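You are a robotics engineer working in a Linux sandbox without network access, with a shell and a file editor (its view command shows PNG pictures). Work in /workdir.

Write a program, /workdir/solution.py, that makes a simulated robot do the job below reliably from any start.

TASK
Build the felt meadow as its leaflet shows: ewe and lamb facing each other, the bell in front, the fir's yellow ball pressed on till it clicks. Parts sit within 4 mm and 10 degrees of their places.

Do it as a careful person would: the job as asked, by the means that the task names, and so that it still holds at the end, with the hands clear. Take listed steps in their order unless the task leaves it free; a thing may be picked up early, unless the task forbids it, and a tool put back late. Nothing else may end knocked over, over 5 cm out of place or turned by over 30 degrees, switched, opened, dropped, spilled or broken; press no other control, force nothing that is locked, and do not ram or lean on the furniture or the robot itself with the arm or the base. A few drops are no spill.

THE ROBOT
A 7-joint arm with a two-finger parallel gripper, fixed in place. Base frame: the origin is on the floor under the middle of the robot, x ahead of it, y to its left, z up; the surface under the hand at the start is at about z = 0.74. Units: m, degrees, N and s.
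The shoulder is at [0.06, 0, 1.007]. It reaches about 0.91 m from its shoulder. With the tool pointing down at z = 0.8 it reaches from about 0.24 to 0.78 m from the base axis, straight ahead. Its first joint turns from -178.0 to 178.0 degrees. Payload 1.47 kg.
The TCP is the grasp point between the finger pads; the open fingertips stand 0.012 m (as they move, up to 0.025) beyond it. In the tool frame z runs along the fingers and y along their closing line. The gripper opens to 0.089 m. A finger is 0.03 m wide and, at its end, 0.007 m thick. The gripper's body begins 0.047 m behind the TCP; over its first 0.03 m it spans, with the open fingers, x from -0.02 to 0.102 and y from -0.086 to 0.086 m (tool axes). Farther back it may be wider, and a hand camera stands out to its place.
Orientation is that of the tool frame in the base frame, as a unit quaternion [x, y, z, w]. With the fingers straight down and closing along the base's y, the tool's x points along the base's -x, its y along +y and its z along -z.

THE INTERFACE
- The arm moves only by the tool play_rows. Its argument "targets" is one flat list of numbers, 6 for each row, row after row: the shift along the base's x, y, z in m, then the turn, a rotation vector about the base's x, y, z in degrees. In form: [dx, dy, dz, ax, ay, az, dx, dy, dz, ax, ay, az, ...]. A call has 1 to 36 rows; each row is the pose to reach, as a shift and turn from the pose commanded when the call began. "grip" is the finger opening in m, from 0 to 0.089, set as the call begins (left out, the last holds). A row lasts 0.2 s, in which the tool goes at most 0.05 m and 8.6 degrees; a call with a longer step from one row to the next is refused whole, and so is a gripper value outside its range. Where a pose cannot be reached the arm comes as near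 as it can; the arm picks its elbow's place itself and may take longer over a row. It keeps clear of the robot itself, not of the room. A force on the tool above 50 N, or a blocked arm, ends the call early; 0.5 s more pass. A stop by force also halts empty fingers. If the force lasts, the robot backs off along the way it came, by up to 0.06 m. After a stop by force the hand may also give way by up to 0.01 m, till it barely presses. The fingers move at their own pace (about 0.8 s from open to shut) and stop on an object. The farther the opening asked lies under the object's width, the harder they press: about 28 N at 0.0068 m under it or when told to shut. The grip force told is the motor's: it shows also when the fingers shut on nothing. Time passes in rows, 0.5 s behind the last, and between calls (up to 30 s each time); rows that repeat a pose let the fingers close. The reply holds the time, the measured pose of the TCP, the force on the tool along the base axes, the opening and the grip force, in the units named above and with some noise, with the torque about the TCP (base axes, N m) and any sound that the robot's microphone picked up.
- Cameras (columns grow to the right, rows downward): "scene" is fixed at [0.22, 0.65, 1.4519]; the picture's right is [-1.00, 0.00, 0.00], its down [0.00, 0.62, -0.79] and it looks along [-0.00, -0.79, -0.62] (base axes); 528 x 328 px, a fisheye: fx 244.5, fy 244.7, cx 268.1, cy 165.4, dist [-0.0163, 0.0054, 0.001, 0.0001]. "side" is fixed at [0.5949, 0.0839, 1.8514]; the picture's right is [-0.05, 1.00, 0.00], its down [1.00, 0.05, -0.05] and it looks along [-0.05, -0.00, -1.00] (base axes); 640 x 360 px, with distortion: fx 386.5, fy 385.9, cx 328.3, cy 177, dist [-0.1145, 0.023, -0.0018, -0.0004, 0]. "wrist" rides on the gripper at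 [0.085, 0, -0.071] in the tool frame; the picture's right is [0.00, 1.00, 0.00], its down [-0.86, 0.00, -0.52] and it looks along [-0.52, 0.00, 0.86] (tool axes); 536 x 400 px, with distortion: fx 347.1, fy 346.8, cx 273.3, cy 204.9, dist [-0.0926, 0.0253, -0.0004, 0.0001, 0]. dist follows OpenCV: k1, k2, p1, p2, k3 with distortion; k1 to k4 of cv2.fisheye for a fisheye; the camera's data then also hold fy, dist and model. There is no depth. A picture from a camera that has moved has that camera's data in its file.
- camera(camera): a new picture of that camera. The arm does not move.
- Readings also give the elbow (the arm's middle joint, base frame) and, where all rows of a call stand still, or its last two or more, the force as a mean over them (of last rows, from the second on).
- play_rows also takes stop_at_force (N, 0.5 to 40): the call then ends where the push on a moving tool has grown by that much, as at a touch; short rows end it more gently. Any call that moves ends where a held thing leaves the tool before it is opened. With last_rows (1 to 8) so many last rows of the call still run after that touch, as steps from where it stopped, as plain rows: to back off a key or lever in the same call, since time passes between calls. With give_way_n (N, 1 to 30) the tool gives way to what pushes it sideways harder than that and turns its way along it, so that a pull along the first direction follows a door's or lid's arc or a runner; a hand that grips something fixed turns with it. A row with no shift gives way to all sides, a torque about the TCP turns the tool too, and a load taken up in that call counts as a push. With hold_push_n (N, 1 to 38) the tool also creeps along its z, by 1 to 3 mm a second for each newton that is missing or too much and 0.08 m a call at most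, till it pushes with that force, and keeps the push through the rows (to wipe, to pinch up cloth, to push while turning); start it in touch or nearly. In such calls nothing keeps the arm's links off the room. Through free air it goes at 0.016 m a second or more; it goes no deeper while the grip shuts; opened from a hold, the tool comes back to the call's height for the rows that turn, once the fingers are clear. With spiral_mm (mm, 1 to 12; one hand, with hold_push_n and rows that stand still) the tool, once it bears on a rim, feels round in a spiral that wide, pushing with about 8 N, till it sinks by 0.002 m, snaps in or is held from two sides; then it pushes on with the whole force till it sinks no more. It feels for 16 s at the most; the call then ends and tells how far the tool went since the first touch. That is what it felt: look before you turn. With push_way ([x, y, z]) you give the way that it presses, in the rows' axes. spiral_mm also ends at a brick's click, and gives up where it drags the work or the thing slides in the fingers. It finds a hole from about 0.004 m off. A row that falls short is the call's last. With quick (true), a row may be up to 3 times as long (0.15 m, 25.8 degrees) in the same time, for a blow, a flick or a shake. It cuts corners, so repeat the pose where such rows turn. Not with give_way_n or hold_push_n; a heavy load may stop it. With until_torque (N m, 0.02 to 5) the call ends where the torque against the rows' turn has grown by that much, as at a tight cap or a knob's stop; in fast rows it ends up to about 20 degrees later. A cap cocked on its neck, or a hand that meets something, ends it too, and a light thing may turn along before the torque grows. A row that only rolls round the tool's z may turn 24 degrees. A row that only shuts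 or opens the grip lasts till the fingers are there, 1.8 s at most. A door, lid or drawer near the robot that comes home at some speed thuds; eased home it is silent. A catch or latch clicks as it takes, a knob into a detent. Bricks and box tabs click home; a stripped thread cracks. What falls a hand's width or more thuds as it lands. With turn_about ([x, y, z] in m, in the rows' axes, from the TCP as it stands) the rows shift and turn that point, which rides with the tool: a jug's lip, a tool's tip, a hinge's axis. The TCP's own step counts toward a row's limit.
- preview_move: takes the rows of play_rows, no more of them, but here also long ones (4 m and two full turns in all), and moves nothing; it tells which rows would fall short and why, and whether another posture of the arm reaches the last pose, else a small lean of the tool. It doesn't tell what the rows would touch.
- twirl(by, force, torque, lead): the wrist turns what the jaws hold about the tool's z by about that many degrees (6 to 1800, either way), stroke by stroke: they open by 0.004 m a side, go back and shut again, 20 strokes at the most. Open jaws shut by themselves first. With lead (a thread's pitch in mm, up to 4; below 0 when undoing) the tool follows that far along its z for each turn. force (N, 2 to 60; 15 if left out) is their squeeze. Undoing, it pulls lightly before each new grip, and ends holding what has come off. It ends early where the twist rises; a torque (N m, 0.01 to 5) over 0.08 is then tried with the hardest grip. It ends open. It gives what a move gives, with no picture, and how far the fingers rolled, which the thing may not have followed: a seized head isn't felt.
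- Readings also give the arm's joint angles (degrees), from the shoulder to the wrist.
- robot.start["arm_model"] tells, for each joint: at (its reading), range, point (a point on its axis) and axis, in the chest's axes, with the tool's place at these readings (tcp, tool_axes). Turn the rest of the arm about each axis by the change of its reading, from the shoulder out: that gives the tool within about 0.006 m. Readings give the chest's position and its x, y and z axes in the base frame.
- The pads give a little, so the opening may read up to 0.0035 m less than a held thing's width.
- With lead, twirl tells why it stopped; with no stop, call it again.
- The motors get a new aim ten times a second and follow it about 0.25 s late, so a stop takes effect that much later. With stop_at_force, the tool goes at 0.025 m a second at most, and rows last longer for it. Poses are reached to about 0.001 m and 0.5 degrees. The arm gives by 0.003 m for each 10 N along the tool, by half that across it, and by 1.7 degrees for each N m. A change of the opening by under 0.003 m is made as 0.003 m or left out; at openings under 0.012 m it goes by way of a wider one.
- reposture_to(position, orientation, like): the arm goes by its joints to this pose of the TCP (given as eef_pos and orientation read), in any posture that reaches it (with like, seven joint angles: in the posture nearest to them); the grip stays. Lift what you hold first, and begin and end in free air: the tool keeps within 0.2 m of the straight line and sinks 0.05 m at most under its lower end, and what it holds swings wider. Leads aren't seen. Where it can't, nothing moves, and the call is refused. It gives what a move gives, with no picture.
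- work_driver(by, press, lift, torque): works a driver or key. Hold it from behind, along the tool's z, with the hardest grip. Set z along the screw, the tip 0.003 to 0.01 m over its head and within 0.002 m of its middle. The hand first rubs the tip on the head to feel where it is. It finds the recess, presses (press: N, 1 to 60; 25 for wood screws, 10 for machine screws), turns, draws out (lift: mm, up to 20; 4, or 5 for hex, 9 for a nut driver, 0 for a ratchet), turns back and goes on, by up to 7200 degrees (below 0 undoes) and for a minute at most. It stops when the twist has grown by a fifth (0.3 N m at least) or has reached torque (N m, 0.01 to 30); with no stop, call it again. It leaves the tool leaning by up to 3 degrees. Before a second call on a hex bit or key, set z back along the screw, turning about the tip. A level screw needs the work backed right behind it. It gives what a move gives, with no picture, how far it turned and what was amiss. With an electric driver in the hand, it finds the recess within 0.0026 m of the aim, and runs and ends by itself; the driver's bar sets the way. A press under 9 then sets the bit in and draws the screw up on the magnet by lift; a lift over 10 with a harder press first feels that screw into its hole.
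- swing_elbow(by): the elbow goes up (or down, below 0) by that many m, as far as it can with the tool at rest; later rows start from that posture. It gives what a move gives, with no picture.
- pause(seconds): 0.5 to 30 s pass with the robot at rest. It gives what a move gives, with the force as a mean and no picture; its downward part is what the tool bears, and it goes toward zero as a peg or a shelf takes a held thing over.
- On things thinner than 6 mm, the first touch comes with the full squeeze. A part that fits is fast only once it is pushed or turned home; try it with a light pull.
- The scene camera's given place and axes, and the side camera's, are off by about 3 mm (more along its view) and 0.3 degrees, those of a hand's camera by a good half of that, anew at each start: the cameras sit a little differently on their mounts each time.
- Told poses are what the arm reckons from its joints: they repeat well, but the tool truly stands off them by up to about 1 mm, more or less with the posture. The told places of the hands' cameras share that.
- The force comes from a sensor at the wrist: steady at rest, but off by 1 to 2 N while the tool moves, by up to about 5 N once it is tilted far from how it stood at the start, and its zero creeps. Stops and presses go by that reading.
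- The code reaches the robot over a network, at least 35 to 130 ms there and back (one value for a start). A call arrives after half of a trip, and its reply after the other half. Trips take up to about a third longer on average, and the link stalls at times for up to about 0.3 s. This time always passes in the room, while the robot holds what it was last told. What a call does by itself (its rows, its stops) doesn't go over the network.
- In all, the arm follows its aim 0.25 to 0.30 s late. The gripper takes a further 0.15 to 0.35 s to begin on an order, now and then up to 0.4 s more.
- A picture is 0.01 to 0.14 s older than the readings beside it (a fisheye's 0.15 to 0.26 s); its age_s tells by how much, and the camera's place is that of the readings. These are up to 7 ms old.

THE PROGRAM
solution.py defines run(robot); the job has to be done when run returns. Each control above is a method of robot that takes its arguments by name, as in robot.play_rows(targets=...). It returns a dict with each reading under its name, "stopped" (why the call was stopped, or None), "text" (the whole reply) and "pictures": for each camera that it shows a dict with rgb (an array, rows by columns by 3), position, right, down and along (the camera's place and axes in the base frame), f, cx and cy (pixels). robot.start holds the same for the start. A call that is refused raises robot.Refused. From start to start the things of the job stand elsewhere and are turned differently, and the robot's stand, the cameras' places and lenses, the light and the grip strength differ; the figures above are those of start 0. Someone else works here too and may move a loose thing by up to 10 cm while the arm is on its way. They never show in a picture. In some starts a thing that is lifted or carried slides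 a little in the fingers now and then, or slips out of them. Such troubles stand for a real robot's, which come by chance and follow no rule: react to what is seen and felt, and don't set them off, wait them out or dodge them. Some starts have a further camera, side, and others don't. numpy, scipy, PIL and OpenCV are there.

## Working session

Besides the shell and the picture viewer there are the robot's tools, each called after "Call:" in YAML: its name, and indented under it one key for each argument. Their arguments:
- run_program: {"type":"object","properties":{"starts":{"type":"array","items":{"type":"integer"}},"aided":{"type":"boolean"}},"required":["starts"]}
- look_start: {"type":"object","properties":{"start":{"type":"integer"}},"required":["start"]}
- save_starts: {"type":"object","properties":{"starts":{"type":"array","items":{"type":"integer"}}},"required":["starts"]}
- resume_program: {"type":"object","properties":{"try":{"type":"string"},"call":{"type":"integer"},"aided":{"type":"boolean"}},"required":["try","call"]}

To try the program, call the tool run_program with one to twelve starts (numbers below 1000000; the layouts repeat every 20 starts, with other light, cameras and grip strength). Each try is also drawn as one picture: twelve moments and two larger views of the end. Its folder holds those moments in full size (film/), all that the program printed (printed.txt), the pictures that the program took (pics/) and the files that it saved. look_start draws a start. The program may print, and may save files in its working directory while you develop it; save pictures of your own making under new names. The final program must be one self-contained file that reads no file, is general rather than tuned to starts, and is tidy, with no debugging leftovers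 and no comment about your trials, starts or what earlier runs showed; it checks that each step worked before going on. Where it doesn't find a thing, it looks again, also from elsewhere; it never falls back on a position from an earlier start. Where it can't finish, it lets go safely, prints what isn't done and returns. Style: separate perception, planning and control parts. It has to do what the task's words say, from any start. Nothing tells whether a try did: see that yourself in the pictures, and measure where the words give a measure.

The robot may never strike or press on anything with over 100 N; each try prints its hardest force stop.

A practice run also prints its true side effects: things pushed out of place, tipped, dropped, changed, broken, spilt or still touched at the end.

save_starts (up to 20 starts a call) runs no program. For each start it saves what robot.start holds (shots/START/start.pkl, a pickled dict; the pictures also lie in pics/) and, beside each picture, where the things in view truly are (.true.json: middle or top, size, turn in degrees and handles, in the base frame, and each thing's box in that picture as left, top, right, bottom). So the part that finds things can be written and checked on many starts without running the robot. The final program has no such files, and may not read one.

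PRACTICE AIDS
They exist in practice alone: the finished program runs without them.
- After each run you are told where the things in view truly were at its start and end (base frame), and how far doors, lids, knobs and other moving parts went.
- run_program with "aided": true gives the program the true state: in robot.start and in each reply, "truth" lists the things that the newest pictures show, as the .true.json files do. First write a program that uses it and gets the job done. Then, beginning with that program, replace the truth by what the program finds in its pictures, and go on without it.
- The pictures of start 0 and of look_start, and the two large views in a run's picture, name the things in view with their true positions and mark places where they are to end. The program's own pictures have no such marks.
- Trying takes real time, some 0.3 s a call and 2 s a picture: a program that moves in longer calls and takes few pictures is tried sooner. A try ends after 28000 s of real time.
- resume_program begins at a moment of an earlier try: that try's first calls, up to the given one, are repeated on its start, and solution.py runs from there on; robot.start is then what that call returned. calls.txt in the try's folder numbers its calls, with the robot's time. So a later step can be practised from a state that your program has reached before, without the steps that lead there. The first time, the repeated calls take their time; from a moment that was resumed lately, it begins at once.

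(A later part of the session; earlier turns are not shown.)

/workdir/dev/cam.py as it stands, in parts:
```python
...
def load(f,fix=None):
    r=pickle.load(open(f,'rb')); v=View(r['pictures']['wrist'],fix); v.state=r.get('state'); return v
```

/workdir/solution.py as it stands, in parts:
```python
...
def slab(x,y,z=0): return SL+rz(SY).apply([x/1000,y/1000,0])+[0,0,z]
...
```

```bash
cd /workdir; head -60 tmp/t.txt; cat tmp/ba2.py; cat tmp/sf3.py | head -80
```

```text
--- 0 [0.566, 0.17, 0.761] -45.0 [0.314, 0.154, 0.024] base in slab [-0.28 -0.52]
  black leg      rel  -0.161  -0.150 z 0.030 r 0.389 size [0.011, 0.011, 0.052] yaw 0.0 tilt 0 
  black leg      rel  -0.117  -0.150 z 0.030 r 0.405 size [0.011, 0.011, 0.052] yaw 0.0 tilt 0 
  black leg      rel  -0.073  -0.151 z 0.030 r 0.424 size [0.011, 0.011, 0.052] yaw 0.0 tilt 0 
  black leg      rel  -0.029  -0.151 z 0.030 r 0.447 size [0.011, 0.011, 0.052] yaw 0.0 tilt 0 
  ewe body       rel  -0.310   0.076 z 0.036 r 0.597 size [0.09, 0.053, 0.072] yaw -158.0 tilt 0 
  ewe head       rel  -0.342  -0.025 z 0.014 r 0.499 size [0.044, 0.055, 0.028] yaw -119.0 tilt 0 
  bell collar    rel  -0.221  -0.014 z 0.011 r 0.510 size [0.033, 0.024, 0.008] yaw 10.0 tilt 0 
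  tail pompom    rel  -0.182  -0.095 z 0.008 r 0.436 size [0.018, 0.018, 0.015] yaw -68.0 tilt 0 
  brown leg      rel   0.029  -0.151 z 0.025 r 0.482 size [0.009, 0.009, 0.042] yaw 0.0 tilt 0 
  brown leg      rel   0.073  -0.151 z 0.025 r 0.511 size [0.009, 0.009, 0.042] yaw 0.0 tilt 0 
  brown leg      rel   0.117  -0.151 z 0.025 r 0.542 size [0.009, 0.009, 0.042] yaw 0.0 tilt 0 
  brown leg      rel   0.161  -0.151 z 0.025 r 0.575 size [0.009, 0.009, 0.042] yaw 0.0 tilt 0 
  lamb body      rel   0.371  -0.164 z 0.024 r 0.742 size [0.075, 0.04, 0.052] yaw -34.0 tilt 13 
  lamb head      rel  -0.368  -0.120 z 0.010 r 0.411 size [0.038, 0.051, 0.024] yaw 46.0 tilt 24 
  fir trunk      rel   0.230  -0.080 z 0.067 r 0.674 size [0.018, 0.018, 0.127] yaw 0.0 tilt 0 
--- 1 [0.566, 0.241, 0.761] -45.0 [0.314, 0.154, 0.024] base in slab [-0.23  -0.571]
  black leg      rel  -0.161  -0.151 z 0.030 r 0.426 size [0.011, 0.011, 0.052] yaw 0.0 tilt 0 
  black leg      rel  -0.117  -0.151 z 0.030 r 0.435 size [0.011, 0.011, 0.052] yaw 0.0 tilt 0 
  black leg      rel  -0.073  -0.151 z 0.030 r 0.448 size [0.011, 0.011, 0.052] yaw 0.0 tilt 0 
  black leg      rel  -0.029  -0.151 z 0.030 r 0.466 size [0.011, 0.011, 0.052] yaw 0.0 tilt 0 
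  ewe body       rel  -0.246   0.079 z 0.036 r 0.650 size [0.09, 0.053, 0.072] yaw 67.0 tilt 0 
  ewe head       rel  -0.343   0.039 z 0.014 r 0.620 size [0.044, 0.055, 0.028] yaw -134.0 tilt 0 
  bell collar    rel  -0.220  -0.015 z 0.011 r 0.556 size [0.033, 0.024, 0.008] yaw 10.0 tilt 0 
  tail pompom    rel  -0.197  -0.146 z 0.008 r 0.426 size [0.018, 0.018, 0.015] yaw -166.0 tilt 0 
  brown leg      rel   0.117  -0.151 z 0.025 r 0.544 size [0.009, 0.009, 0.042] yaw 0.0 tilt 0 
  brown leg      rel   0.161  -0.151 z 0.025 r 0.573 size [0.009, 0.009, 0.042] yaw 0.0 tilt 0 
  lamb body      rel   0.330  -0.190 z 0.026 r 0.677 size [0.075, 0.04, 0.052] yaw -23.0 tilt 0 
  lamb head      rel  -0.337  -0.132 z 0.012 r 0.452 size [0.038, 0.051, 0.024] yaw 1.0 tilt 0 
  fir trunk      rel   0.231  -0.081 z 0.067 r 0.672 size [0.018, 0.018, 0.127] yaw 0.0 tilt 0 
  largest fir tier rel   0.310  -0.006 z 0.010 r 0.781 size [0.058, 0.055, 0.02] yaw 0.0 tilt 0 
  large fir tier rel   0.100  -0.202 z 0.010 r 0.495 size [0.049, 0.047, 0.02] yaw -7.0 tilt 0 
--- 2 [0.53, 0.417, 0.761] -45.0 [0.314, 0.154, 0.024] base in slab [-0.08 -0.67]
  black leg      rel  -0.161  -0.150 z 0.030 r 0.526 size [0.011, 0.011, 0.052] yaw 0.0 tilt 0 
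  black leg      rel  -0.117  -0.150 z 0.030 r 0.521 size [0.011, 0.011, 0.052] yaw 0.0 tilt 0 
  black leg      rel  -0.073  -0.149 z 0.030 r 0.520 size [0.011, 0.011, 0.052] yaw 0.0 tilt 0 
  black leg      rel  -0.029  -0.149 z 0.030 r 0.523 size [0.011, 0.011, 0.052] yaw 0.0 tilt 0 
  ewe body       rel  -0.218   0.069 z 0.036 r 0.751 size [0.09, 0.053, 0.072] yaw -75.0 tilt 0 
  ewe head       rel  -0.380   0.042 z 0.011 r 0.772 size [0.044, 0.055, 0.028] yaw -176.0 tilt 62 
  bell collar    rel  -0.221  -0.014 z 0.011 r 0.670 size [0.033, 0.024, 0.008] yaw 10.0 tilt 0 
  tail pompom    rel  -0.172  -0.112 z 0.008 r 0.565 size [0.018, 0.018, 0.015] yaw -8.0 tilt 0 
  brown leg      rel   0.029  -0.149 z 0.025 r 0.532 size [0.009, 0.009, 0.042] yaw 0.0 tilt 0 
  brown leg      rel   0.073  -0.149 z 0.025 r 0.542 size [0.009, 0.009, 0.042] yaw 0.0 tilt 0 
  brown leg      rel   0.117  -0.149 z 0.025 r 0.556 size [0.009, 0.009, 0.042] yaw 0.0 tilt 0 
  brown leg      rel   0.161  -0.150 z 0.025 r 0.573 size [0.009, 0.009, 0.042] yaw 0.0 tilt 0 
  lamb body      rel   0.341  -0.157 z 0.026 r 0.663 size [0.075, 0.04, 0.052] yaw -56.0 tilt 0 
  lamb head      rel  -0.231  -0.097 z 0.012 r 0.592 size [0.038, 0.051, 0.024] yaw -177.0 tilt 0 
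  fir trunk      rel   0.230  -0.080 z 0.067 r 0.666 size [0.018, 0.018, 0.127] yaw 0.0 tilt 0 
--- 3 [0.456, 0.318, 0.761] 140.0 [0.314, 0.154, 0.024] base in slab [0.145 0.537]
  black leg      rel   0.194   0.161 z 0.030 r 0.379 size [0.011, 0.011, 0.052] yaw 175.0 tilt 0 
  black leg      rel   0.150   0.165 z 0.030 r 0.372 size [0.011, 0.011, 0.052] yaw 175.0 tilt 0 
  black leg      rel   0.106   0.169 z 0.030 r 0.370 size [0.011, 0.011, 0.052] yaw 175.0 tilt 0 
  black leg      rel   0.062   0.172 z 0.030 r 0.374 size [0.011, 0.011, 0.052] yaw 175.0 tilt 0 
  ewe body       rel   0.336  -0.091 z 0.036 r 0.656 size [0.09, 0.053, 0.072] yaw 1.0 tilt 0 
  ewe head       rel   0.399   0.047 z 0.010 r 0.551 size [0.044, 0.055, 0.028] yaw 116.0 tilt 51 
  bell collar    rel   0.241   0.021 z 0.011 r 0.525 size [0.033, 0.024, 0.008] yaw -175.0 tilt 0 
  tail pompom    rel   0.275   0.058 z 0.008 r 0.496 size [0.018, 0.018, 0.015] yaw 18.0 tilt 0 
  brown leg      rel   0.004   0.177 z 0.025 r 0.386 size [0.009, 0.009, 0.042] yaw 175.0 tilt 0 
  brown leg      rel  -0.040   0.181 z 0.025 r 0.401 size [0.009, 0.009, 0.042] yaw 175.0 tilt 0 
  brown leg      rel  -0.084   0.185 z 0.025 r 0.419 size [0.009, 0.009, 0.042] yaw 175.0 tilt 0 
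import sys,re
src=open('tmp/ba.py').read().split('def res(')[0].replace('runs/005_start17',sys.argv[1]); exec(src)
PAT=np.array([[-90+a*23,20+b*13.5] for a in(-1,1) for b in(-1,1)]+[[35+a*17.48,-40+b*10.26] for a in(-1,1) for b in(-1,1)]+[[112,35]])/1000
x0=np.r_[np.zeros(6),0.773,[float(a) for a in sys.argv[3:6]]]
def pat(x): a=np.radians(x[9]); return PAT@np.array([[np.cos(a),np.sin(a)],[-np.sin(a),np.cos(a)]])+x[7:9]
m=[np.argmin(np.linalg.norm(pat(x0)-r[:2],axis=1)) for r in ref]
def res(x,pr=False):
    for v in V: v.setfix(x[:6])
    out=[]; rad={}; P=pat(x)
    for k,j,e in obs:
        c,r=circ(V[k].plane(e,x[6])); out.append((c-P[m[j]])*1000); rad.setdefault(m[j],[]).append(r)
    if pr: return np.array(out),rad
    return np.r_[np.ravel(out),x[:3]/0.002*0.3,x[3:6]/0.003*0.3]
s=op.least_squares(res,x0,x_scale=1e-3); x=s.x; print('fix mm',x[:3]*1000,'deg',np.degrees(x[3:6]),'z,x,y,yaw',x[6:])
o,rad=res(x,True); print('rms',o.std(),{int(k):round(float(np.mean(r))*2000,2) for k,r in sorted(rad.items())})
np.save(f'tmp/fix{sys.argv[2]}.npy',x[:6])
import sys; sys.path.insert(0,'dev')
from shapefit import *
ims=[]
def collar(p):
    r,h,c=p['r'],p['h'],p['c']
    return [(lathe([(r-c,0),(r,c),(r,h-c),(r-c,h)]),0,None),(blob(p['br'],p['br'],p['br'],at=(p['bx'],0,p['bz']),k=24),0,None),(prism([(p['w'],h)]),1,(0,0,1))]
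base=dict(r=12,h=7,c=1,br=3,bx=15,bz=3,w=4)
p,im=fit(views9('collar'),collar,dict(x=456.3,y=142,z=757,yaw=-80,**base),['x','y','z','yaw']+list(base),name='collar'); ims.append(im)
def ball(p): return [(blob(p['r'],p['r'],p['r'],at=(0,0,p['h']),floor=0),0,None)]
p,im=fit(views9('tail'),ball,dict(x=560,y=101,z=749,yaw=0,r=9,h=6.5),['x','y','r','h'],name='tail'); ims.append(im)
p,im=fit(views9('ball')[1:]+views9('tier'),ball,dict(x=386,y=-404,z=749,yaw=0,r=11,h=9),['x','y','r','h'],name='ball',Ls=(12,8,6,4,3,2,2)); ims.append(im[:390])
def tier(p): return [(lathe([(p['r0'],0),(p['r1'],p['z1']),(p['r2'],p['z2']),(p['r3'],p['h'])]),0,None),(lathe([(p['hr'],p['h'])]),1,(0,0,1))]
for n,x,y,r in (('tierXL',465,-390,29),('tierL',548,-312,24.5),('tierS',550,-428,20),('tierXS',465,-308,15.5)):
    base=dict(r0=r-2,r1=r,z1=3,r2=r-2,z2=8,r3=r*0.5,h=20,hr=4.5)
    p,im=fit(views9(n),tier,dict(x=x,y=y,z=749,yaw=0,**base),['x','y']+list(base),name=n,Ls=(12,8,6,4,3,2,2)); ims.append(im)
cv2.imwrite('tmp/a.png',cv2.resize(np.vstack(ims),None,fx=0.6,fy=0.6,interpolation=cv2.INTER_AREA)[...,::-1])
def trunk(p): return [(lathe([(p['r'],p['c1']),(p['r'],p['h']-p['ch']),(p['r']-p['ch'],p['h'])],k=24),1,None),(lathe([(p['cr'],p['c0']),(p['cr'],p['c1'])],k=32),0,None)]
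base=dict(r=4,h=127,ch=1.2,cr=9,c0=13,c1=33)
p,im=fit(views9('trunk'),trunk,dict(x=390,y=-310.5,z=753,yaw=0,**base),['x','y']+list(base),name='trunk'); ims=[im]
fix=np.load('tmp/fix17.npy')
def leg(p): return [(lathe([(p['r'],p['z0']),(p['r'],p['h']-p['ch']),(p['r']-p['ch'],p['h'])],k=24),0,None)]
for n,P,r,h in (('black',[(235,288),(266,257)],5.3,52),('brown',[(370,154),(401,122)],4.3,42)):
  for x,y in P:
    base=dict(r=r,h=h,ch=1.2,z0=13)
    p,im=fit([load(f,fix) for f in sorted(glob.glob(f'runs/005_start17/{n}?.pkl'))],leg,dict(x=x,y=y,z=753,yaw=0,**base),['x','y']+list(base),name=n,Ls=(4,3,3,2,2))
  ims.append(im)
cv2.imwrite('tmp/b.png',np.vstack(ims)[...,::-1])
```

View /workdir/tmp/all_wrist.png

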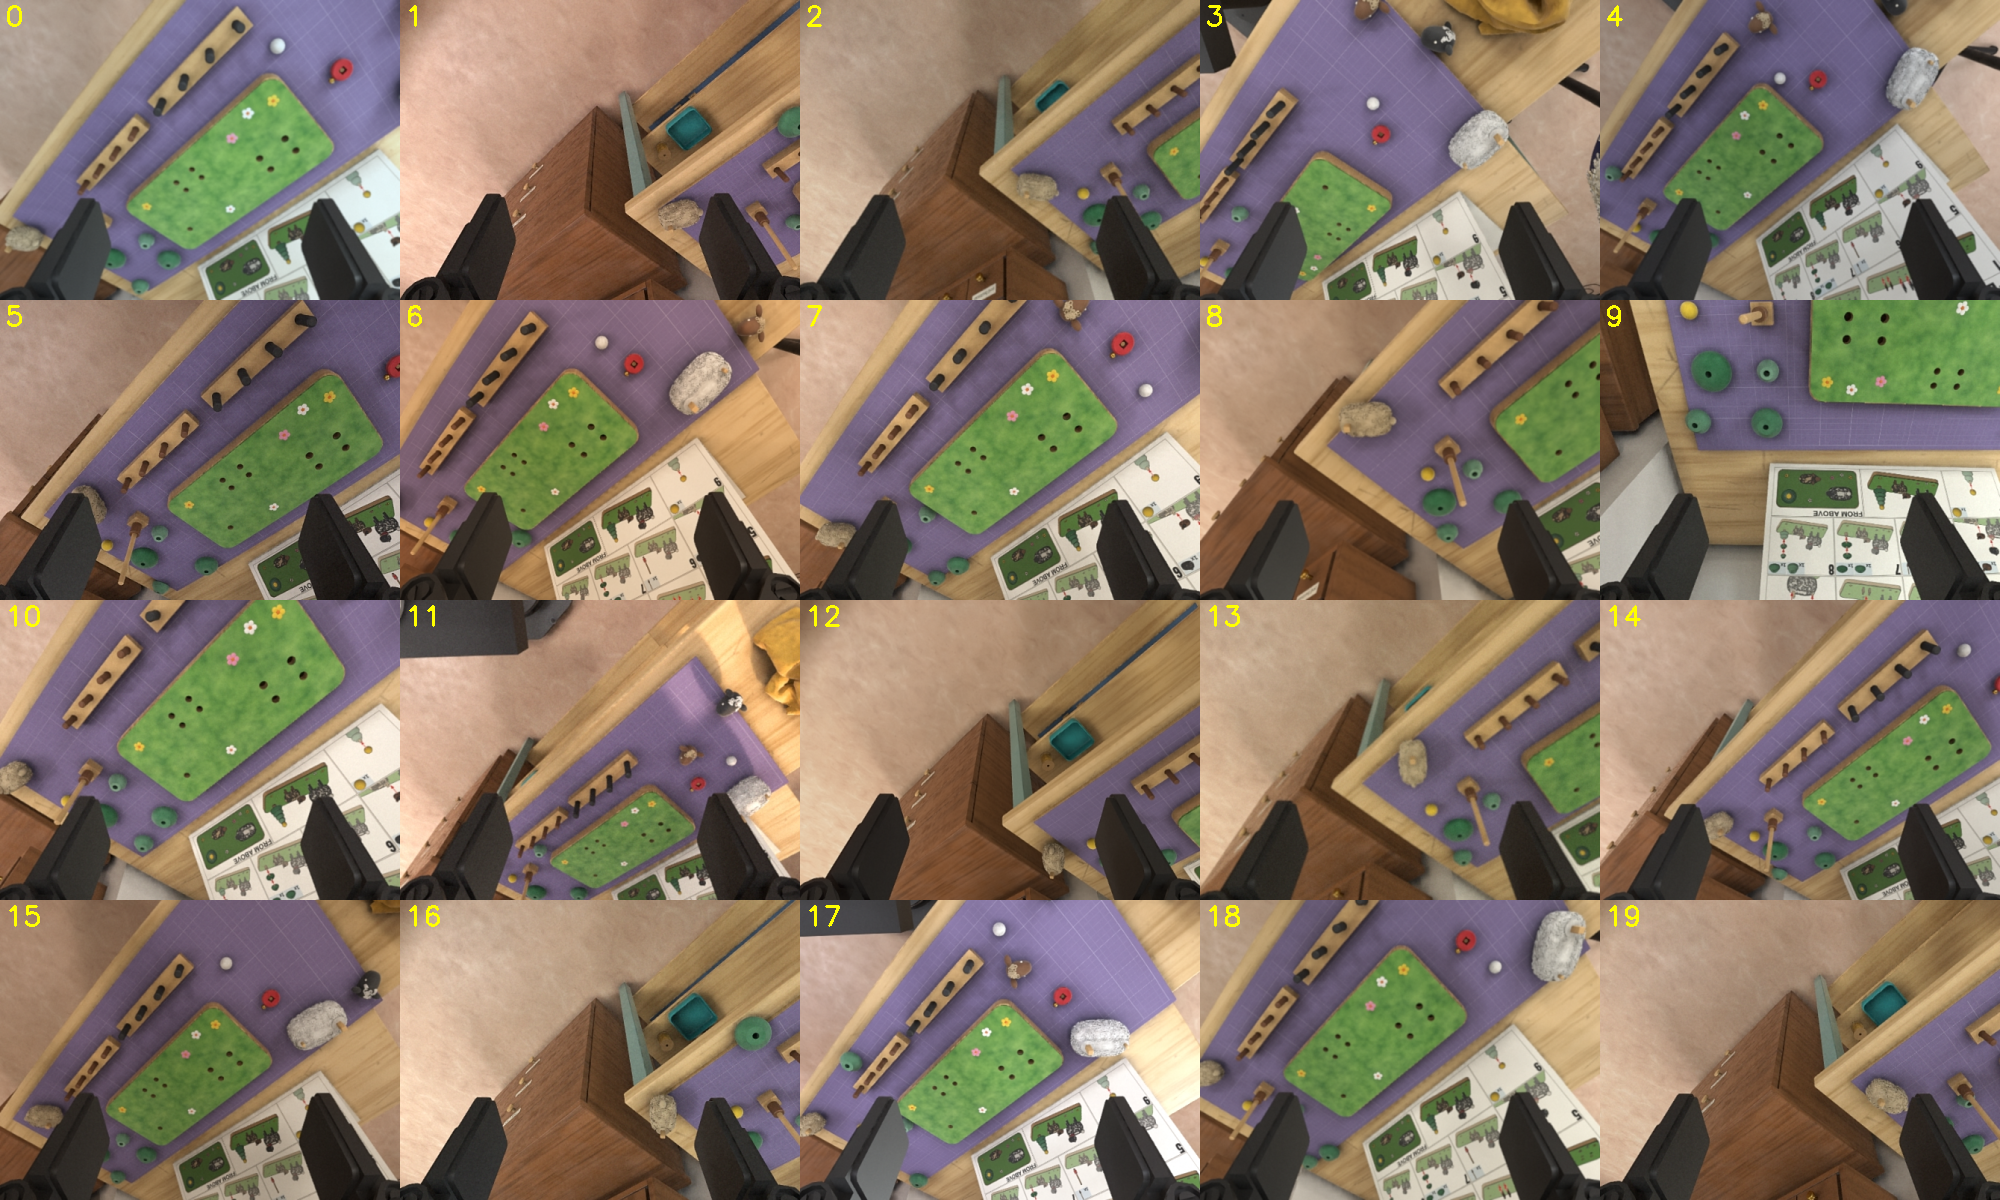

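View /workdir/tmp/a.png

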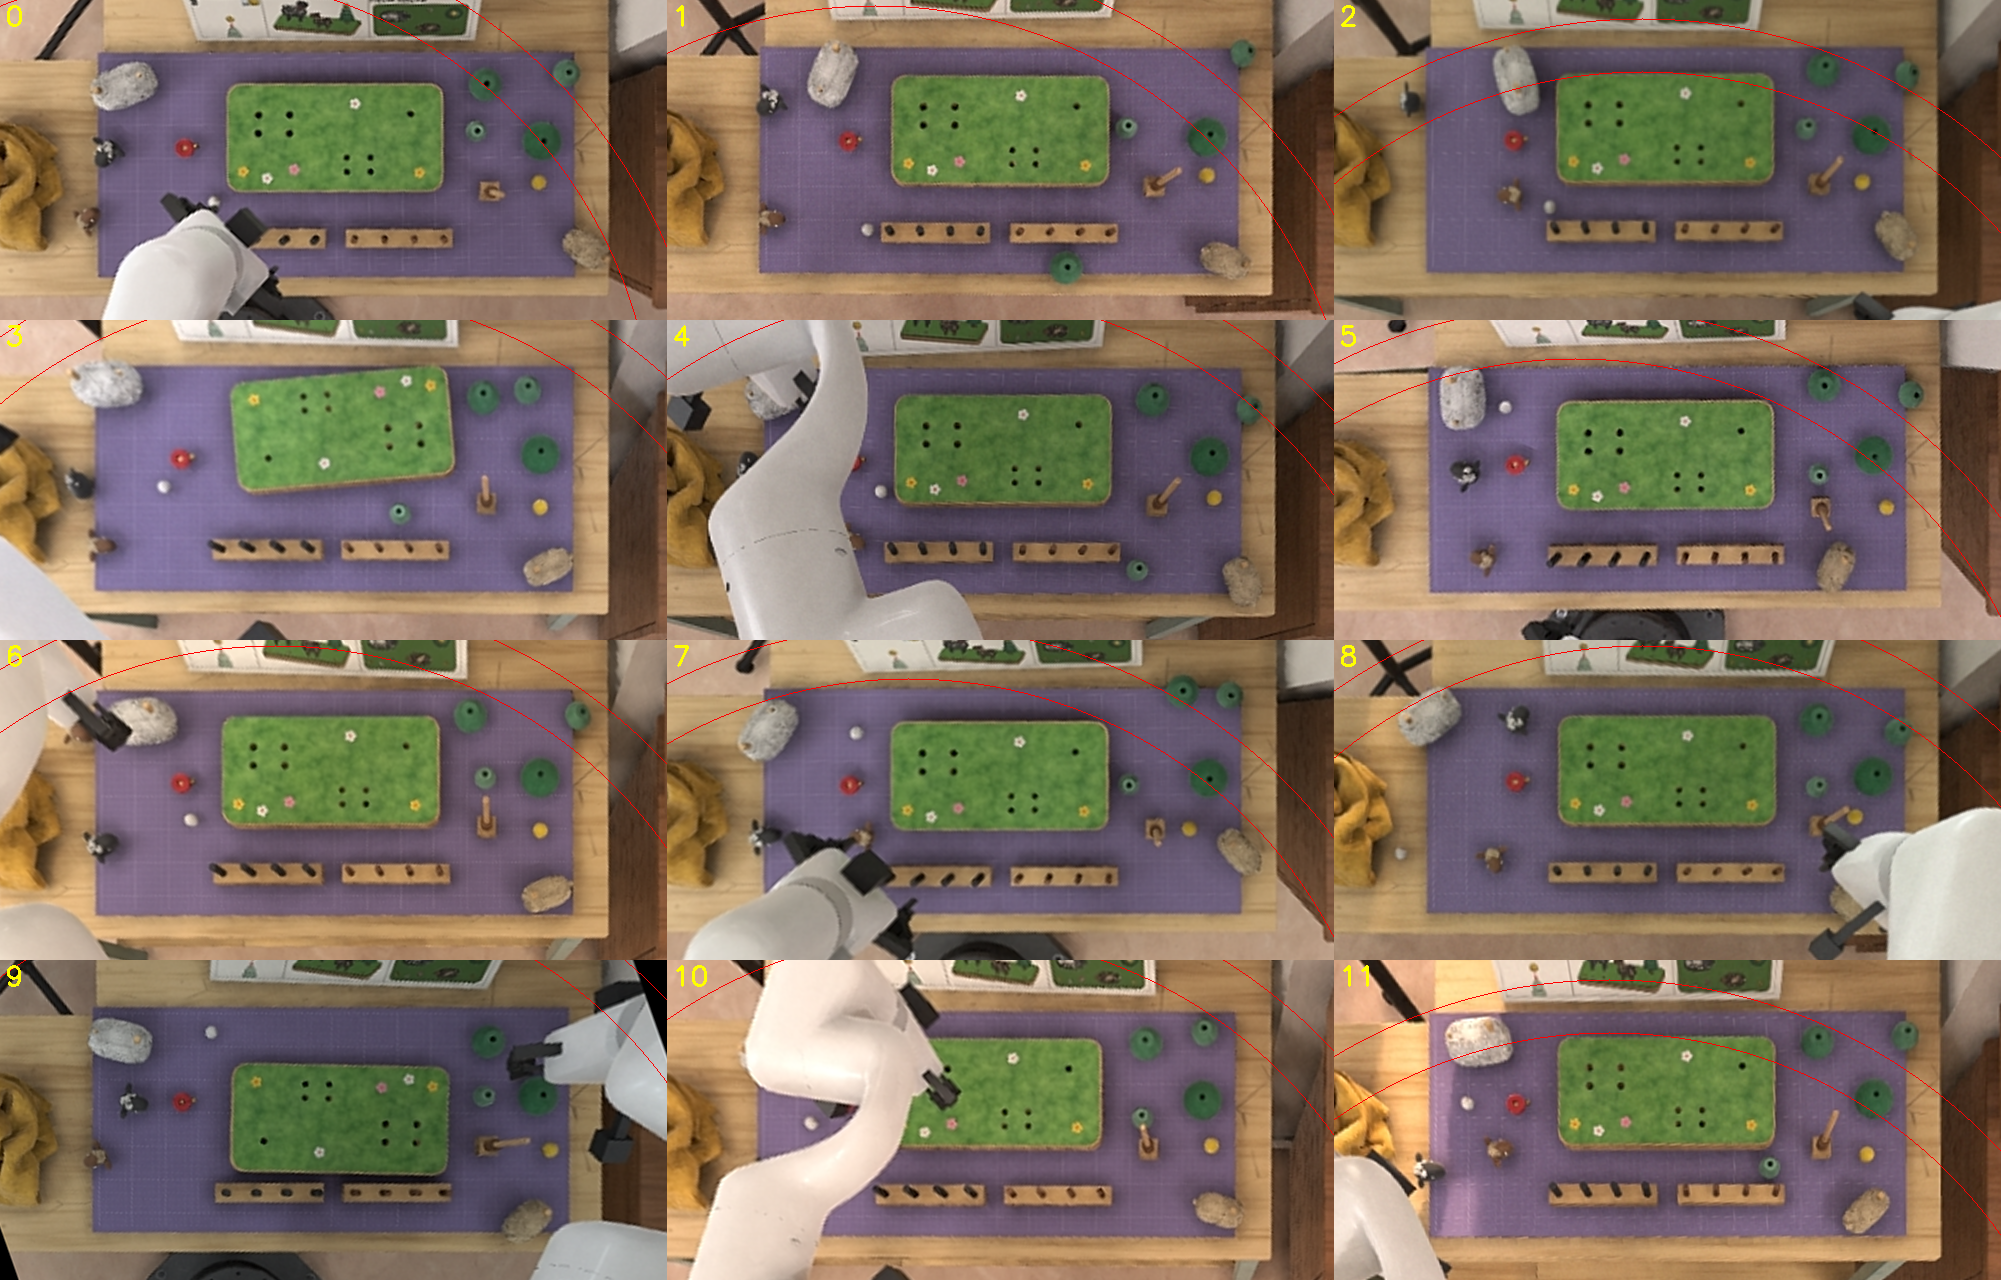

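```bash
cd /workdir; python3 - <<'E'
import pickle,json
s=pickle.load(open('shots/0/start.pkl','rb'))
print(s.keys()); print(s['arm_model']); print(s['text'][:1500]); print({k:v for k,v in s['pictures']['wrist'].items() if k!='rgb'})
T=json.load(open('shots/2/pics/000_side.true.json')); print(T.keys()); print(T['things'][5]); print([t['name'] for t in T['things']])
E
grep -rh -i -m3 "preview" runs/*/printed.txt runs/*/calls.txt | head; cat tmp/ba.py | head -50
```

```text
dict_keys(['stopped', 'text', 'time', 'eef_pos', 'orientation', 'force', 'wrist_torque', 'grip_width', 'gripper_force', 'joint angles', 'elbow', 'chest position', 'chest axes', 'pictures', 'arm_model'])
{'at': [71.79, -28.12, -40.84, 126.86, -18.54, 75.91, -140.83], 'range': [[-175.0, 175.0], [-116.0, 118.0], [-175.0, 175.0], [-3.0, 181.0], [-175.0, 175.0], [-95.0, 178.0], [-175.0, 175.0]], 'point': [[0.06, 0.0, 0.0], [0.06, 0.0, 0.0], [0.0168, -0.1312, 0.2584], [0.0604, -0.1086, 0.2771], [0.3475, 0.0932, 0.2649], [0.3475, 0.0932, 0.2649], [0.4064, 0.1412, 0.1679]], 'axis': [[0.0, 0.0, 1.0], [-0.9499, 0.3125, 0.0], [-0.1473, -0.4477, 0.882], [-0.5384, 0.7843, 0.3082], [0.7522, 0.6121, -0.2438], [-0.6312, 0.7756, -0.0002], [-0.0002, -0.0004, -1.0]], 'slides': [False, False, False, False, False, False, False], 'tcp': [0.4064, 0.1411, 0.0181], 'tool_axes': [[-1.0, 0.0005, 0.0002], [0.0005, 1.0, -0.0004], [-0.0002, -0.0004, -1.0]]}
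time: 0.0
eef_pos: [0.4062, 0.1413, 1.0252]
orientation: [0.0, 1.0, 0.0, 0.0]
force: [0.0, 0.0, 0.0]
wrist_torque: [0.0, 0.0, 0.0]
grip_width: 0.0888
gripper_force: 0.1
joint angles: [71.8, -28.1, -40.8, 126.9, -18.5, 75.9, -140.8]
elbow: [0.0601, -0.1089, 1.284]
chest position: [0.0, -0.0001, 1.0071]
chest axes: [[1.0, 0.0004, 0.0], [-0.0004, 1.0, 0.0], [0.0, 0.0, 1.0]]
{'position': array([0.3204, 0.1405, 1.0953]), 'right': array([ 0.0013,  1.    , -0.0011]), 'down': array([ 8.559e-01, -5.000e-04,  5.172e-01]), 'along': array([ 0.5172, -0.0016, -0.8559]), 'f': 347.1, 'cx': 273.3, 'cy': 204.9, 'fy': 346.8, 'dist': array([-0.0926,  0.0253, -0.0004,  0.0001,  0.    ]), 'model': 'radial', 'age_s': 0.045}
dict_keys(['time_s', 'things'])
{'name': 'ewe body', 'centre': [0.424, 0.62, 0.785], 'size': [0.09, 0.053, 0.072], 'yaw': -120.0, 'tilt': 0, 'foot_top_z': [0.749, 0.821], 'box': [222, 107, 248, 144]}
['meadow slab', 'black leg', 'black leg', 'black leg', 'black leg', 'ewe body', 'ewe head', 'bell collar', 'tail pompom', 'brown leg', 'brown leg', 'brown leg', 'brown leg', 'lamb body', 'lamb head', 'fir trunk']
import sys; sys.path.insert(0,'dev')
from cam import *
import glob
from scipy import ndimage as ni, optimize as op
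V=[load(f) for f in sorted(glob.glob('runs/005_start17/slab*.pkl'))]
def holes(v):
    im=v.rgb.astype(np.float32); g=im[...,1]-np.maximum(im[...,0],im[...,2])
    m=g>8; l,n=ni.label(m); big=l==np.argmax(np.bincount(l.ravel())[1:])+1
    h=ni.binary_fill_holes(big)&~big; l,n=ni.label(h); out=[]
    for i,sl in enumerate(ni.find_objects(l)):
        mm=l==i+1
        if mm.sum()<30 or im[mm].mean()>100: continue
        ring=ni.binary_dilation(mm,iterations=5)&~ni.binary_dilation(mm,iterations=3)
        G=im[...,1]; bg=np.median(G[ring])
        ys,xs=np.nonzero(mm); c=np.array([xs.mean(),ys.mean()])
        a=np.linspace(0,2*np.pi,48,endpoint=False); D=np.c_[np.cos(a),np.sin(a)]
        r=np.arange(0,18,0.25); P=c+D[:,None]*r[None,:,None]
        inside=ni.map_coordinates(mm*1.0,[P[...,1],P[...,0]],order=1); r0=inside.sum(1)*0.25
        prof=ni.map_coordinates(G,[P[...,1],P[...,0]],order=3)
        gr=np.gradient(ni.gaussian_filter1d(prof,2,axis=1),axis=1); gr[np.abs(r[None]-r0[:,None])>2]=0
        w=np.clip(gr-0.6*gr.max(1,keepdims=True),0,None); rr=(w*r).sum(1)/w.sum(1)
        out.append(c+D*rr[:,None])
    return out
H=[holes(v) for v in V]
ref=np.array([V[2].plane(e,0.773).mean(0) for e in H[2]]); print(len(ref))
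obs=[]
for k,(v,hs) in enumerate(zip(V,H)):
    for e in hs:
        p=v.plane(e,0.773).mean(0); j=np.argmin(np.linalg.norm(ref-p,axis=1))
        if np.linalg.norm(ref[j]-p)<0.008: obs.append((k,j,e))
def circ(P):
    A=np.c_[2*P[:,:2],np.ones(len(P))]; s=np.linalg.lstsq(A,(P[:,:2]**2).sum(1),rcond=None)[0]; return s[:2],np.sqrt(s[2]+s[0]**2+s[1]**2)
def res(x,pr=False):
    for v in V: v.setfix(x[:6])
    out=[]; rad={}
    for k,j,e in obs:
        c,r=circ(V[k].plane(e,x[6])); out.append((c-x[7:].reshape(-1,2)[j])*1000); rad.setdefault(j,[]).append(r)
    if pr: return np.array(out),rad
    return np.r_[np.ravel(out),x[:3]/0.002*0.3,x[3:6]/0.003*0.3]
x0=np.r_[np.zeros(6),0.773,ref[:,:2].ravel()]
print('raw rms',res(x0)[:-6].std())
s=op.least_squares(res,x0,x_scale=1e-3); x=s.x; print('fix mm',x[:3]*1000,'deg',np.degrees(x[3:6]),'z',x[6])
o,rad=res(x,True); print('rms',o.std())
for k in range(len(V)):
    m=np.array([ob[0]==k for ob in obs]); print(k,m.sum(),o[m].mean(0).round(2),o[m].std(0).round(2))
P=x[7:].reshape(-1,2); a=np.radians(-45); R=np.array([[np.cos(a),np.sin(a)],[-np.sin(a),np.cos(a)]])
for j,p in enumerate(P): print(((R@(p-[0.42426,0.31113]))*1000).round(2),round(np.mean(rad[j])*2000,2))
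np.save('tmp/fix17.npy',x[:6])
```

```bash
cd /workdir; mkdir -p src; cat > src/00_head.py <<'E'
"""Builds the felt meadow: ewe, lamb and fir on the green slab.

Lengths are in mm and angles in degrees; a pose is a 4 x 4 matrix in the robot's base frame.
The file has five sections: the parts, perception, planning, control and the job itself.
"""
from dataclasses import dataclass, field
from itertools import product

import cv2
import numpy as np
from scipy import ndimage
from scipy.spatial.transform import Rotation

UP = np.array([0.0, 0.0, 1.0])


class Trouble(Exception):
    """A step did not go as planned; the job looks again and goes on from what it sees."""


def pose(at=(0, 0, 0), rot=None):
    out = np.eye(4)
    out[:3, 3] = at
    if rot is not None:
        out[:3, :3] = rot
    return out


def turn(axis, degrees):
    return Rotation.from_rotvec(np.multiply.outer(np.radians(degrees), axis)).as_matrix()


def carry(by, points):
    """The points, moved by a pose."""
    return np.asarray(points, float) @ by[:3, :3].T + by[:3, 3]


def shifted(start, by):
    return pose(start[:3, 3] + by, start[:3, :3])


def inverse(of):
    return np.linalg.inv(of)


def unit(vector):
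    return vector / np.maximum(np.linalg.norm(vector, axis=-1, keepdims=True), 1e-9)


def wrap(degrees):
    return (degrees + 180) % 360 - 180


def heading(vector):
    return np.degrees(np.arctan2(vector[..., 1], vector[..., 0]))


def angle_between(a, b):
    return np.degrees(np.arccos(np.clip((unit(a) * unit(b)).sum(-1), -1, 1)))


def gap(a, b):
    """The distance between two poses' origins."""
    return float(np.linalg.norm(a[:3, 3] - b[:3, 3]))


E
cat > dev/armv1.py <<'E'
SHOULDER = np.array([60.0, 0.0, 1007.0])
FINGERS_DOWN = np.diag([-1.0, 1.0, -1.0])
CAMERA_IN_TOOL = np.array([85.0, 0.0, -71.0])
CAMERA_DIP = 58.85


def hand_turn(yaw, lean=0.0, roll=0.0):
    """The tool's orientation: the camera looks toward yaw, and more level the greater the lean."""
    return Rotation.from_euler("ZYX", [yaw, -lean, roll], degrees=True).as_matrix() @ FINGERS_DOWN


def hand_angles(rot):
    return Rotation.from_matrix(rot @ FINGERS_DOWN).as_euler("ZYX", degrees=True) * [1, -1, 1]


def view_pose(target, yaw, dip, distance):
    rot = hand_turn(yaw, CAMERA_DIP - dip)
    along = turn(UP, yaw) @ [np.cos(np.radians(dip)), 0, -np.sin(np.radians(dip))]
    return pose(target - distance * along - rot @ CAMERA_IN_TOOL, rot)


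class Arm:
    def __init__(self, robot):
        self.robot = robot
        self._read(robot.start)
        self.aim = self.pose

    def _read(self, reply):
        self.reply = reply
        self.pose = pose(1000 * np.array(reply["eef_pos"]), Rotation.from_quat(reply["orientation"]).as_matrix())

    def _rows(self, poses):
        return [float(x) for p in poses for x in (*(p[:3, 3] - self.aim[:3, 3]) / 1000,
                *Rotation.from_matrix(p[:3, :3] @ self.aim[:3, :3].T).as_rotvec(degrees=True))]

    def play(self, poses, **options):
        for first in range(0, len(poses), 36):
            part = poses[first:first + 36]
            self._read(self.robot.play_rows(targets=self._rows(part), **options))
            self.aim = part[-1]
            if self.reply["stopped"]:
                print('STOP', self.reply['text']); self.aim = self.pose
                return

    def path(self, start, goal, step=45.0, wrist=None):
        a, b = hand_angles(start[:3, :3]), hand_angles(goal[:3, :3])
        natural = heading(start[:3, 3] - SHOULDER) + 180 - (self.reply["joint angles"][6] if wrist is None else wrist)
        a[0] = natural + wrap(a[0] - natural)
        natural = heading(goal[:3, 3] - SHOULDER) + 180
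        b[0] = natural + wrap(b[0] - natural)
        count = int(np.ceil(max(gap(start, goal) / step, (np.hypot(*(b - a)[:2]) + abs(b - a)[2]) / 8, 1)))
        return [pose(start[:3, 3] + (goal[:3, 3] - start[:3, 3]) * s, hand_turn(*(a + (b - a) * s)))
                for s in np.arange(1, count + 1) / count]

    def move(self, goal, step=45.0, rest=1, **options):
        self.play(self.path(self.aim, goal, step) + [goal] * rest, **options)
E
cat > /tmp/ds.py <<'E'
import sys,pickle,time
np.set_printoptions(precision=1,suppress=True,linewidth=170)
def run(robot):
    sys.stdout=open('log.txt','w')
    a=Arm(robot); things={}
    def note(r):
        for t in r.get('truth',[]) if isinstance(r.get('truth'),list) else r.get('truth',{}).get('things',[]): things[t['name']]=t
    note(robot.start)
    def shot(n):
        r=dict(robot.camera(camera='wrist')); r['state']=a.reply; note(r); pickle.dump(r,open(n+'.pkl','wb'))
        print(n,'t',a.reply['time'],'err',a.pose[:3,3]-a.aim[:3,3],'j',a.reply['joint angles'],'j7pred',round(wrap(heading(a.pose[:3,3]-SHOULDER)+180-hand_angles(a.pose[:3,:3])[0])),flush=True)
    def goto(P,z=960):
        h=max(z,P[2,3])
        if gap(P,a.aim)>1:
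            if a.aim[2,3]<z-1: a.move(shifted(a.aim,[0,0,z-a.aim[2,3]]),rest=0)
            a.move(shifted(P,[0,0,h-P[2,3]]),rest=0 if h>P[2,3] else 2)
            if h>P[2,3]: a.move(P,step=25,rest=1)
    a.move(shifted(a.aim,[0,0,max(0,1100-a.aim[2,3])]),rest=0)
    goto(view_pose(SHOULDER*[1,1,0]+turn(UP,22)@[500,0,749],180+22,90,560)); shot('high')
    t=things.get('fir trunk')
    if t is None: print('no trunk',things.keys()); return
    by=t['yaw']; R=turn(UP,by); o=np.array(t['centre'])*1000-R@[230,-80,0]; o[2]=749
    B=lambda x,y: o+R@[x,y,0]
    for i,x in enumerate((-280,0,260)):
        goto(view_pose(B(x,-30),by-90,90,380)); shot(f'sur{i}')
    s=np.array(things['meadow slab']['centre'])*1000; s[2]=772
    for i,(dy,dip,d) in enumerate(((-170,70,300),(-90,82,290),(-10,70,300))):
        goto(view_pose(s+R@[0,-10,0],by+dy,dip,d),z=940); shot(f'slab{i}')
    for n,k in (('ewe body','ewe'),('ewe head','ehead'),('lamb head','lhead'),('tail pompom','tail'),('bell collar','collar'),('lamb body','lamb'),('yellow ball','ball'),('small fir tier','tierS'),('smallest fir tier','tierXS')):
        c=[v for m,v in things.items() if m==n or (k=='ball' and 'ball' in m)]
        if not c: print('missing',n,things.keys()); continue
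        c=np.array(c[0]['centre'])*1000; b=R.T@(c-o); az=heading(c-SHOULDER)
        yaws=(az+180+70,az+180-40) if b[0]<0 else (by-10,by-70)
        for i,y in enumerate(yaws[:1] if k in('collar','tierS','tierXS') else yaws):
            dip=(62,78)[i] if np.linalg.norm((c-SHOULDER)[:2])<700 else (75,88)[i]
            if b[0]>0: dip=max(dip,75)
            P=view_pose(c,y,dip,100)
            zmin=865 if b[0]<0 else 925
            d=100+(zmin-P[2,3])/np.sin(np.radians(dip))
            goto(view_pose(c,y,dip,d),z=zmin if i else 930); shot(f'{k}{i}')
    pickle.dump(things,open('things.pkl','wb'))
    P=pose(SHOULDER*[1,1,0]+turn(UP,20)@[800,0,1000],hand_turn(200))
    for Q in (P,pose(SHOULDER*[1,1,0]+turn(UP,20)@[500,0,950],hand_turn(200))):
        r=robot.preview_move(targets=a._rows([shifted(a.aim,[0,0,30]),Q,shifted(Q,[0,0,-50])])); print({k:v for k,v in r.items() if k!='truth'})
    sys.stdout.flush()
E
cat src/00_head.py dev/armv1.py /tmp/ds.py > solution.py; cp /tmp/ds.py dev/ds.py; python3 -c "import solution"
```

```text
(no output)
```

Call:
run_program:
  starts: [2,13]
  aided: true

```text
start 2: the program ran to its end; ended at 88 s after 58 calls; force stops 0; side effects: none; picture: runs/015_start2/film.png
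truly, at the start (base frame, m): meadow slab middle [0.53, 0.417, 0.761], turned -45.0 degrees; black leg middle [0.31, 0.425, 0.779], turned -45.0 degrees; black leg middle [0.341, 0.394, 0.779], turned -45.0 degrees; black leg middle [0.373, 0.363, 0.779], turned -45.0 degrees; black leg middle [0.404, 0.332, 0.779], turned -45.0 degrees; ewe body middle [0.424, 0.62, 0.785], turned -120.0 degrees; ewe head middle [0.291, 0.715, 0.76], turned 139.0 degrees; bell collar middle [0.364, 0.563, 0.76], turned -35.0 degrees; tail pompom middle [0.329, 0.459, 0.757], turned -53.0 degrees; brown leg middle [0.445, 0.291, 0.774], turned -45.0 degrees; brown leg middle [0.476, 0.26, 0.774], turned -45.0 degrees; brown leg middle [0.507, 0.229, 0.774], turned -45.0 degrees; brown leg middle [0.538, 0.197, 0.774], turned -45.0 degrees; lamb body middle [0.66, 0.065, 0.775], turned -101.0 degrees; lamb head middle [0.298, 0.512, 0.761], turned 138.0 degrees; fir trunk middle [0.636, 0.198, 0.816], turned -45.0 degrees
truly, at the end (base frame, m): meadow slab middle [0.53, 0.417, 0.761], turned -45.0 degrees; black leg middle [0.31, 0.425, 0.779], turned -45.0 degrees; black leg middle [0.341, 0.394, 0.779], turned -45.0 degrees; black leg middle [0.373, 0.363, 0.779], turned -45.0 degrees; black leg middle [0.404, 0.332, 0.779], turned -45.0 degrees; ewe body middle [0.424, 0.62, 0.785], turned -120.0 degrees; ewe head middle [0.291, 0.715, 0.76], turned 139.0 degrees; bell collar middle [0.364, 0.563, 0.76], turned -35.0 degrees; tail pompom middle [0.329, 0.459, 0.757], turned -53.0 degrees; brown leg middle [0.445, 0.291, 0.774], turned -45.0 degrees; brown leg middle [0.476, 0.26, 0.774], turned -45.0 degrees; brown leg middle [0.507, 0.229, 0.774], turned -45.0 degrees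; brown leg middle [0.538, 0.197, 0.774], turned -45.0 degrees; lamb body middle [0.66, 0.065, 0.775], turned -101.0 degrees; lamb head middle [0.298, 0.512, 0.761], turned 138.0 degrees; fir trunk middle [0.636, 0.198, 0.816], turned -45.0 degrees

start 13: the program ran to its end; ended at 74 s after 50 calls; force stops 0; side effects: none; picture: runs/015_start13/film.png
truly, at the start (base frame, m): meadow slab middle [0.602, 0.374, 0.761], turned -48.0 degrees; black leg middle [0.381, 0.354, 0.779], turned -45.0 degrees; black leg middle [0.412, 0.323, 0.779], turned -45.0 degrees; black leg middle [0.443, 0.292, 0.779], turned -45.0 degrees; black leg middle [0.474, 0.261, 0.779], turned -45.0 degrees; ewe body middle [0.451, 0.607, 0.785], turned -27.0 degrees; ewe head middle [0.275, 0.548, 0.754], turned 47.0 degrees; bell collar middle [0.435, 0.492, 0.76], turned -35.0 degrees; tail pompom middle [0.32, 0.394, 0.757], turned -45.0 degrees; brown leg middle [0.515, 0.22, 0.774], turned -45.0 degrees; brown leg middle [0.547, 0.189, 0.774], turned -45.0 degrees; brown leg middle [0.578, 0.158, 0.774], turned -45.0 degrees; brown leg middle [0.609, 0.127, 0.774], turned -45.0 degrees; lamb body middle [0.653, 0.031, 0.775], turned -176.0 degrees; lamb head middle [0.28, 0.452, 0.761], turned 27.0 degrees; fir trunk middle [0.707, 0.128, 0.816], turned -45.0 degrees
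truly, at the end (base frame, m): meadow slab middle [0.602, 0.374, 0.761], turned -48.0 degrees; black leg middle [0.381, 0.354, 0.779], turned -45.0 degrees; black leg middle [0.412, 0.323, 0.779], turned -45.0 degrees; black leg middle [0.443, 0.292, 0.779], turned -45.0 degrees; black leg middle [0.474, 0.261, 0.779], turned -45.0 degrees; ewe body middle [0.451, 0.607, 0.785], turned -27.0 degrees; ewe head middle [0.275, 0.548, 0.754], turned 47.0 degrees; bell collar middle [0.435, 0.492, 0.76], turned -35.0 degrees; tail pompom middle [0.32, 0.394, 0.757], turned -45.0 degrees; brown leg middle [0.515, 0.22, 0.774], turned -45.0 degrees; brown leg middle [0.547, 0.189, 0.774], turned -45.0 degrees; brown leg middle [0.578, 0.158, 0.774], turned -45.0 degrees; brown leg middle [0.609, 0.127, 0.774], turned -45.0 degrees; lamb body middle [0.653, 0.031, 0.775], turned -176.0 degrees; lamb head middle [0.28, 0.452, 0.761], turned 27.0 degrees; fir trunk middle [0.707, 0.128, 0.816], turned -45.0 degrees
```

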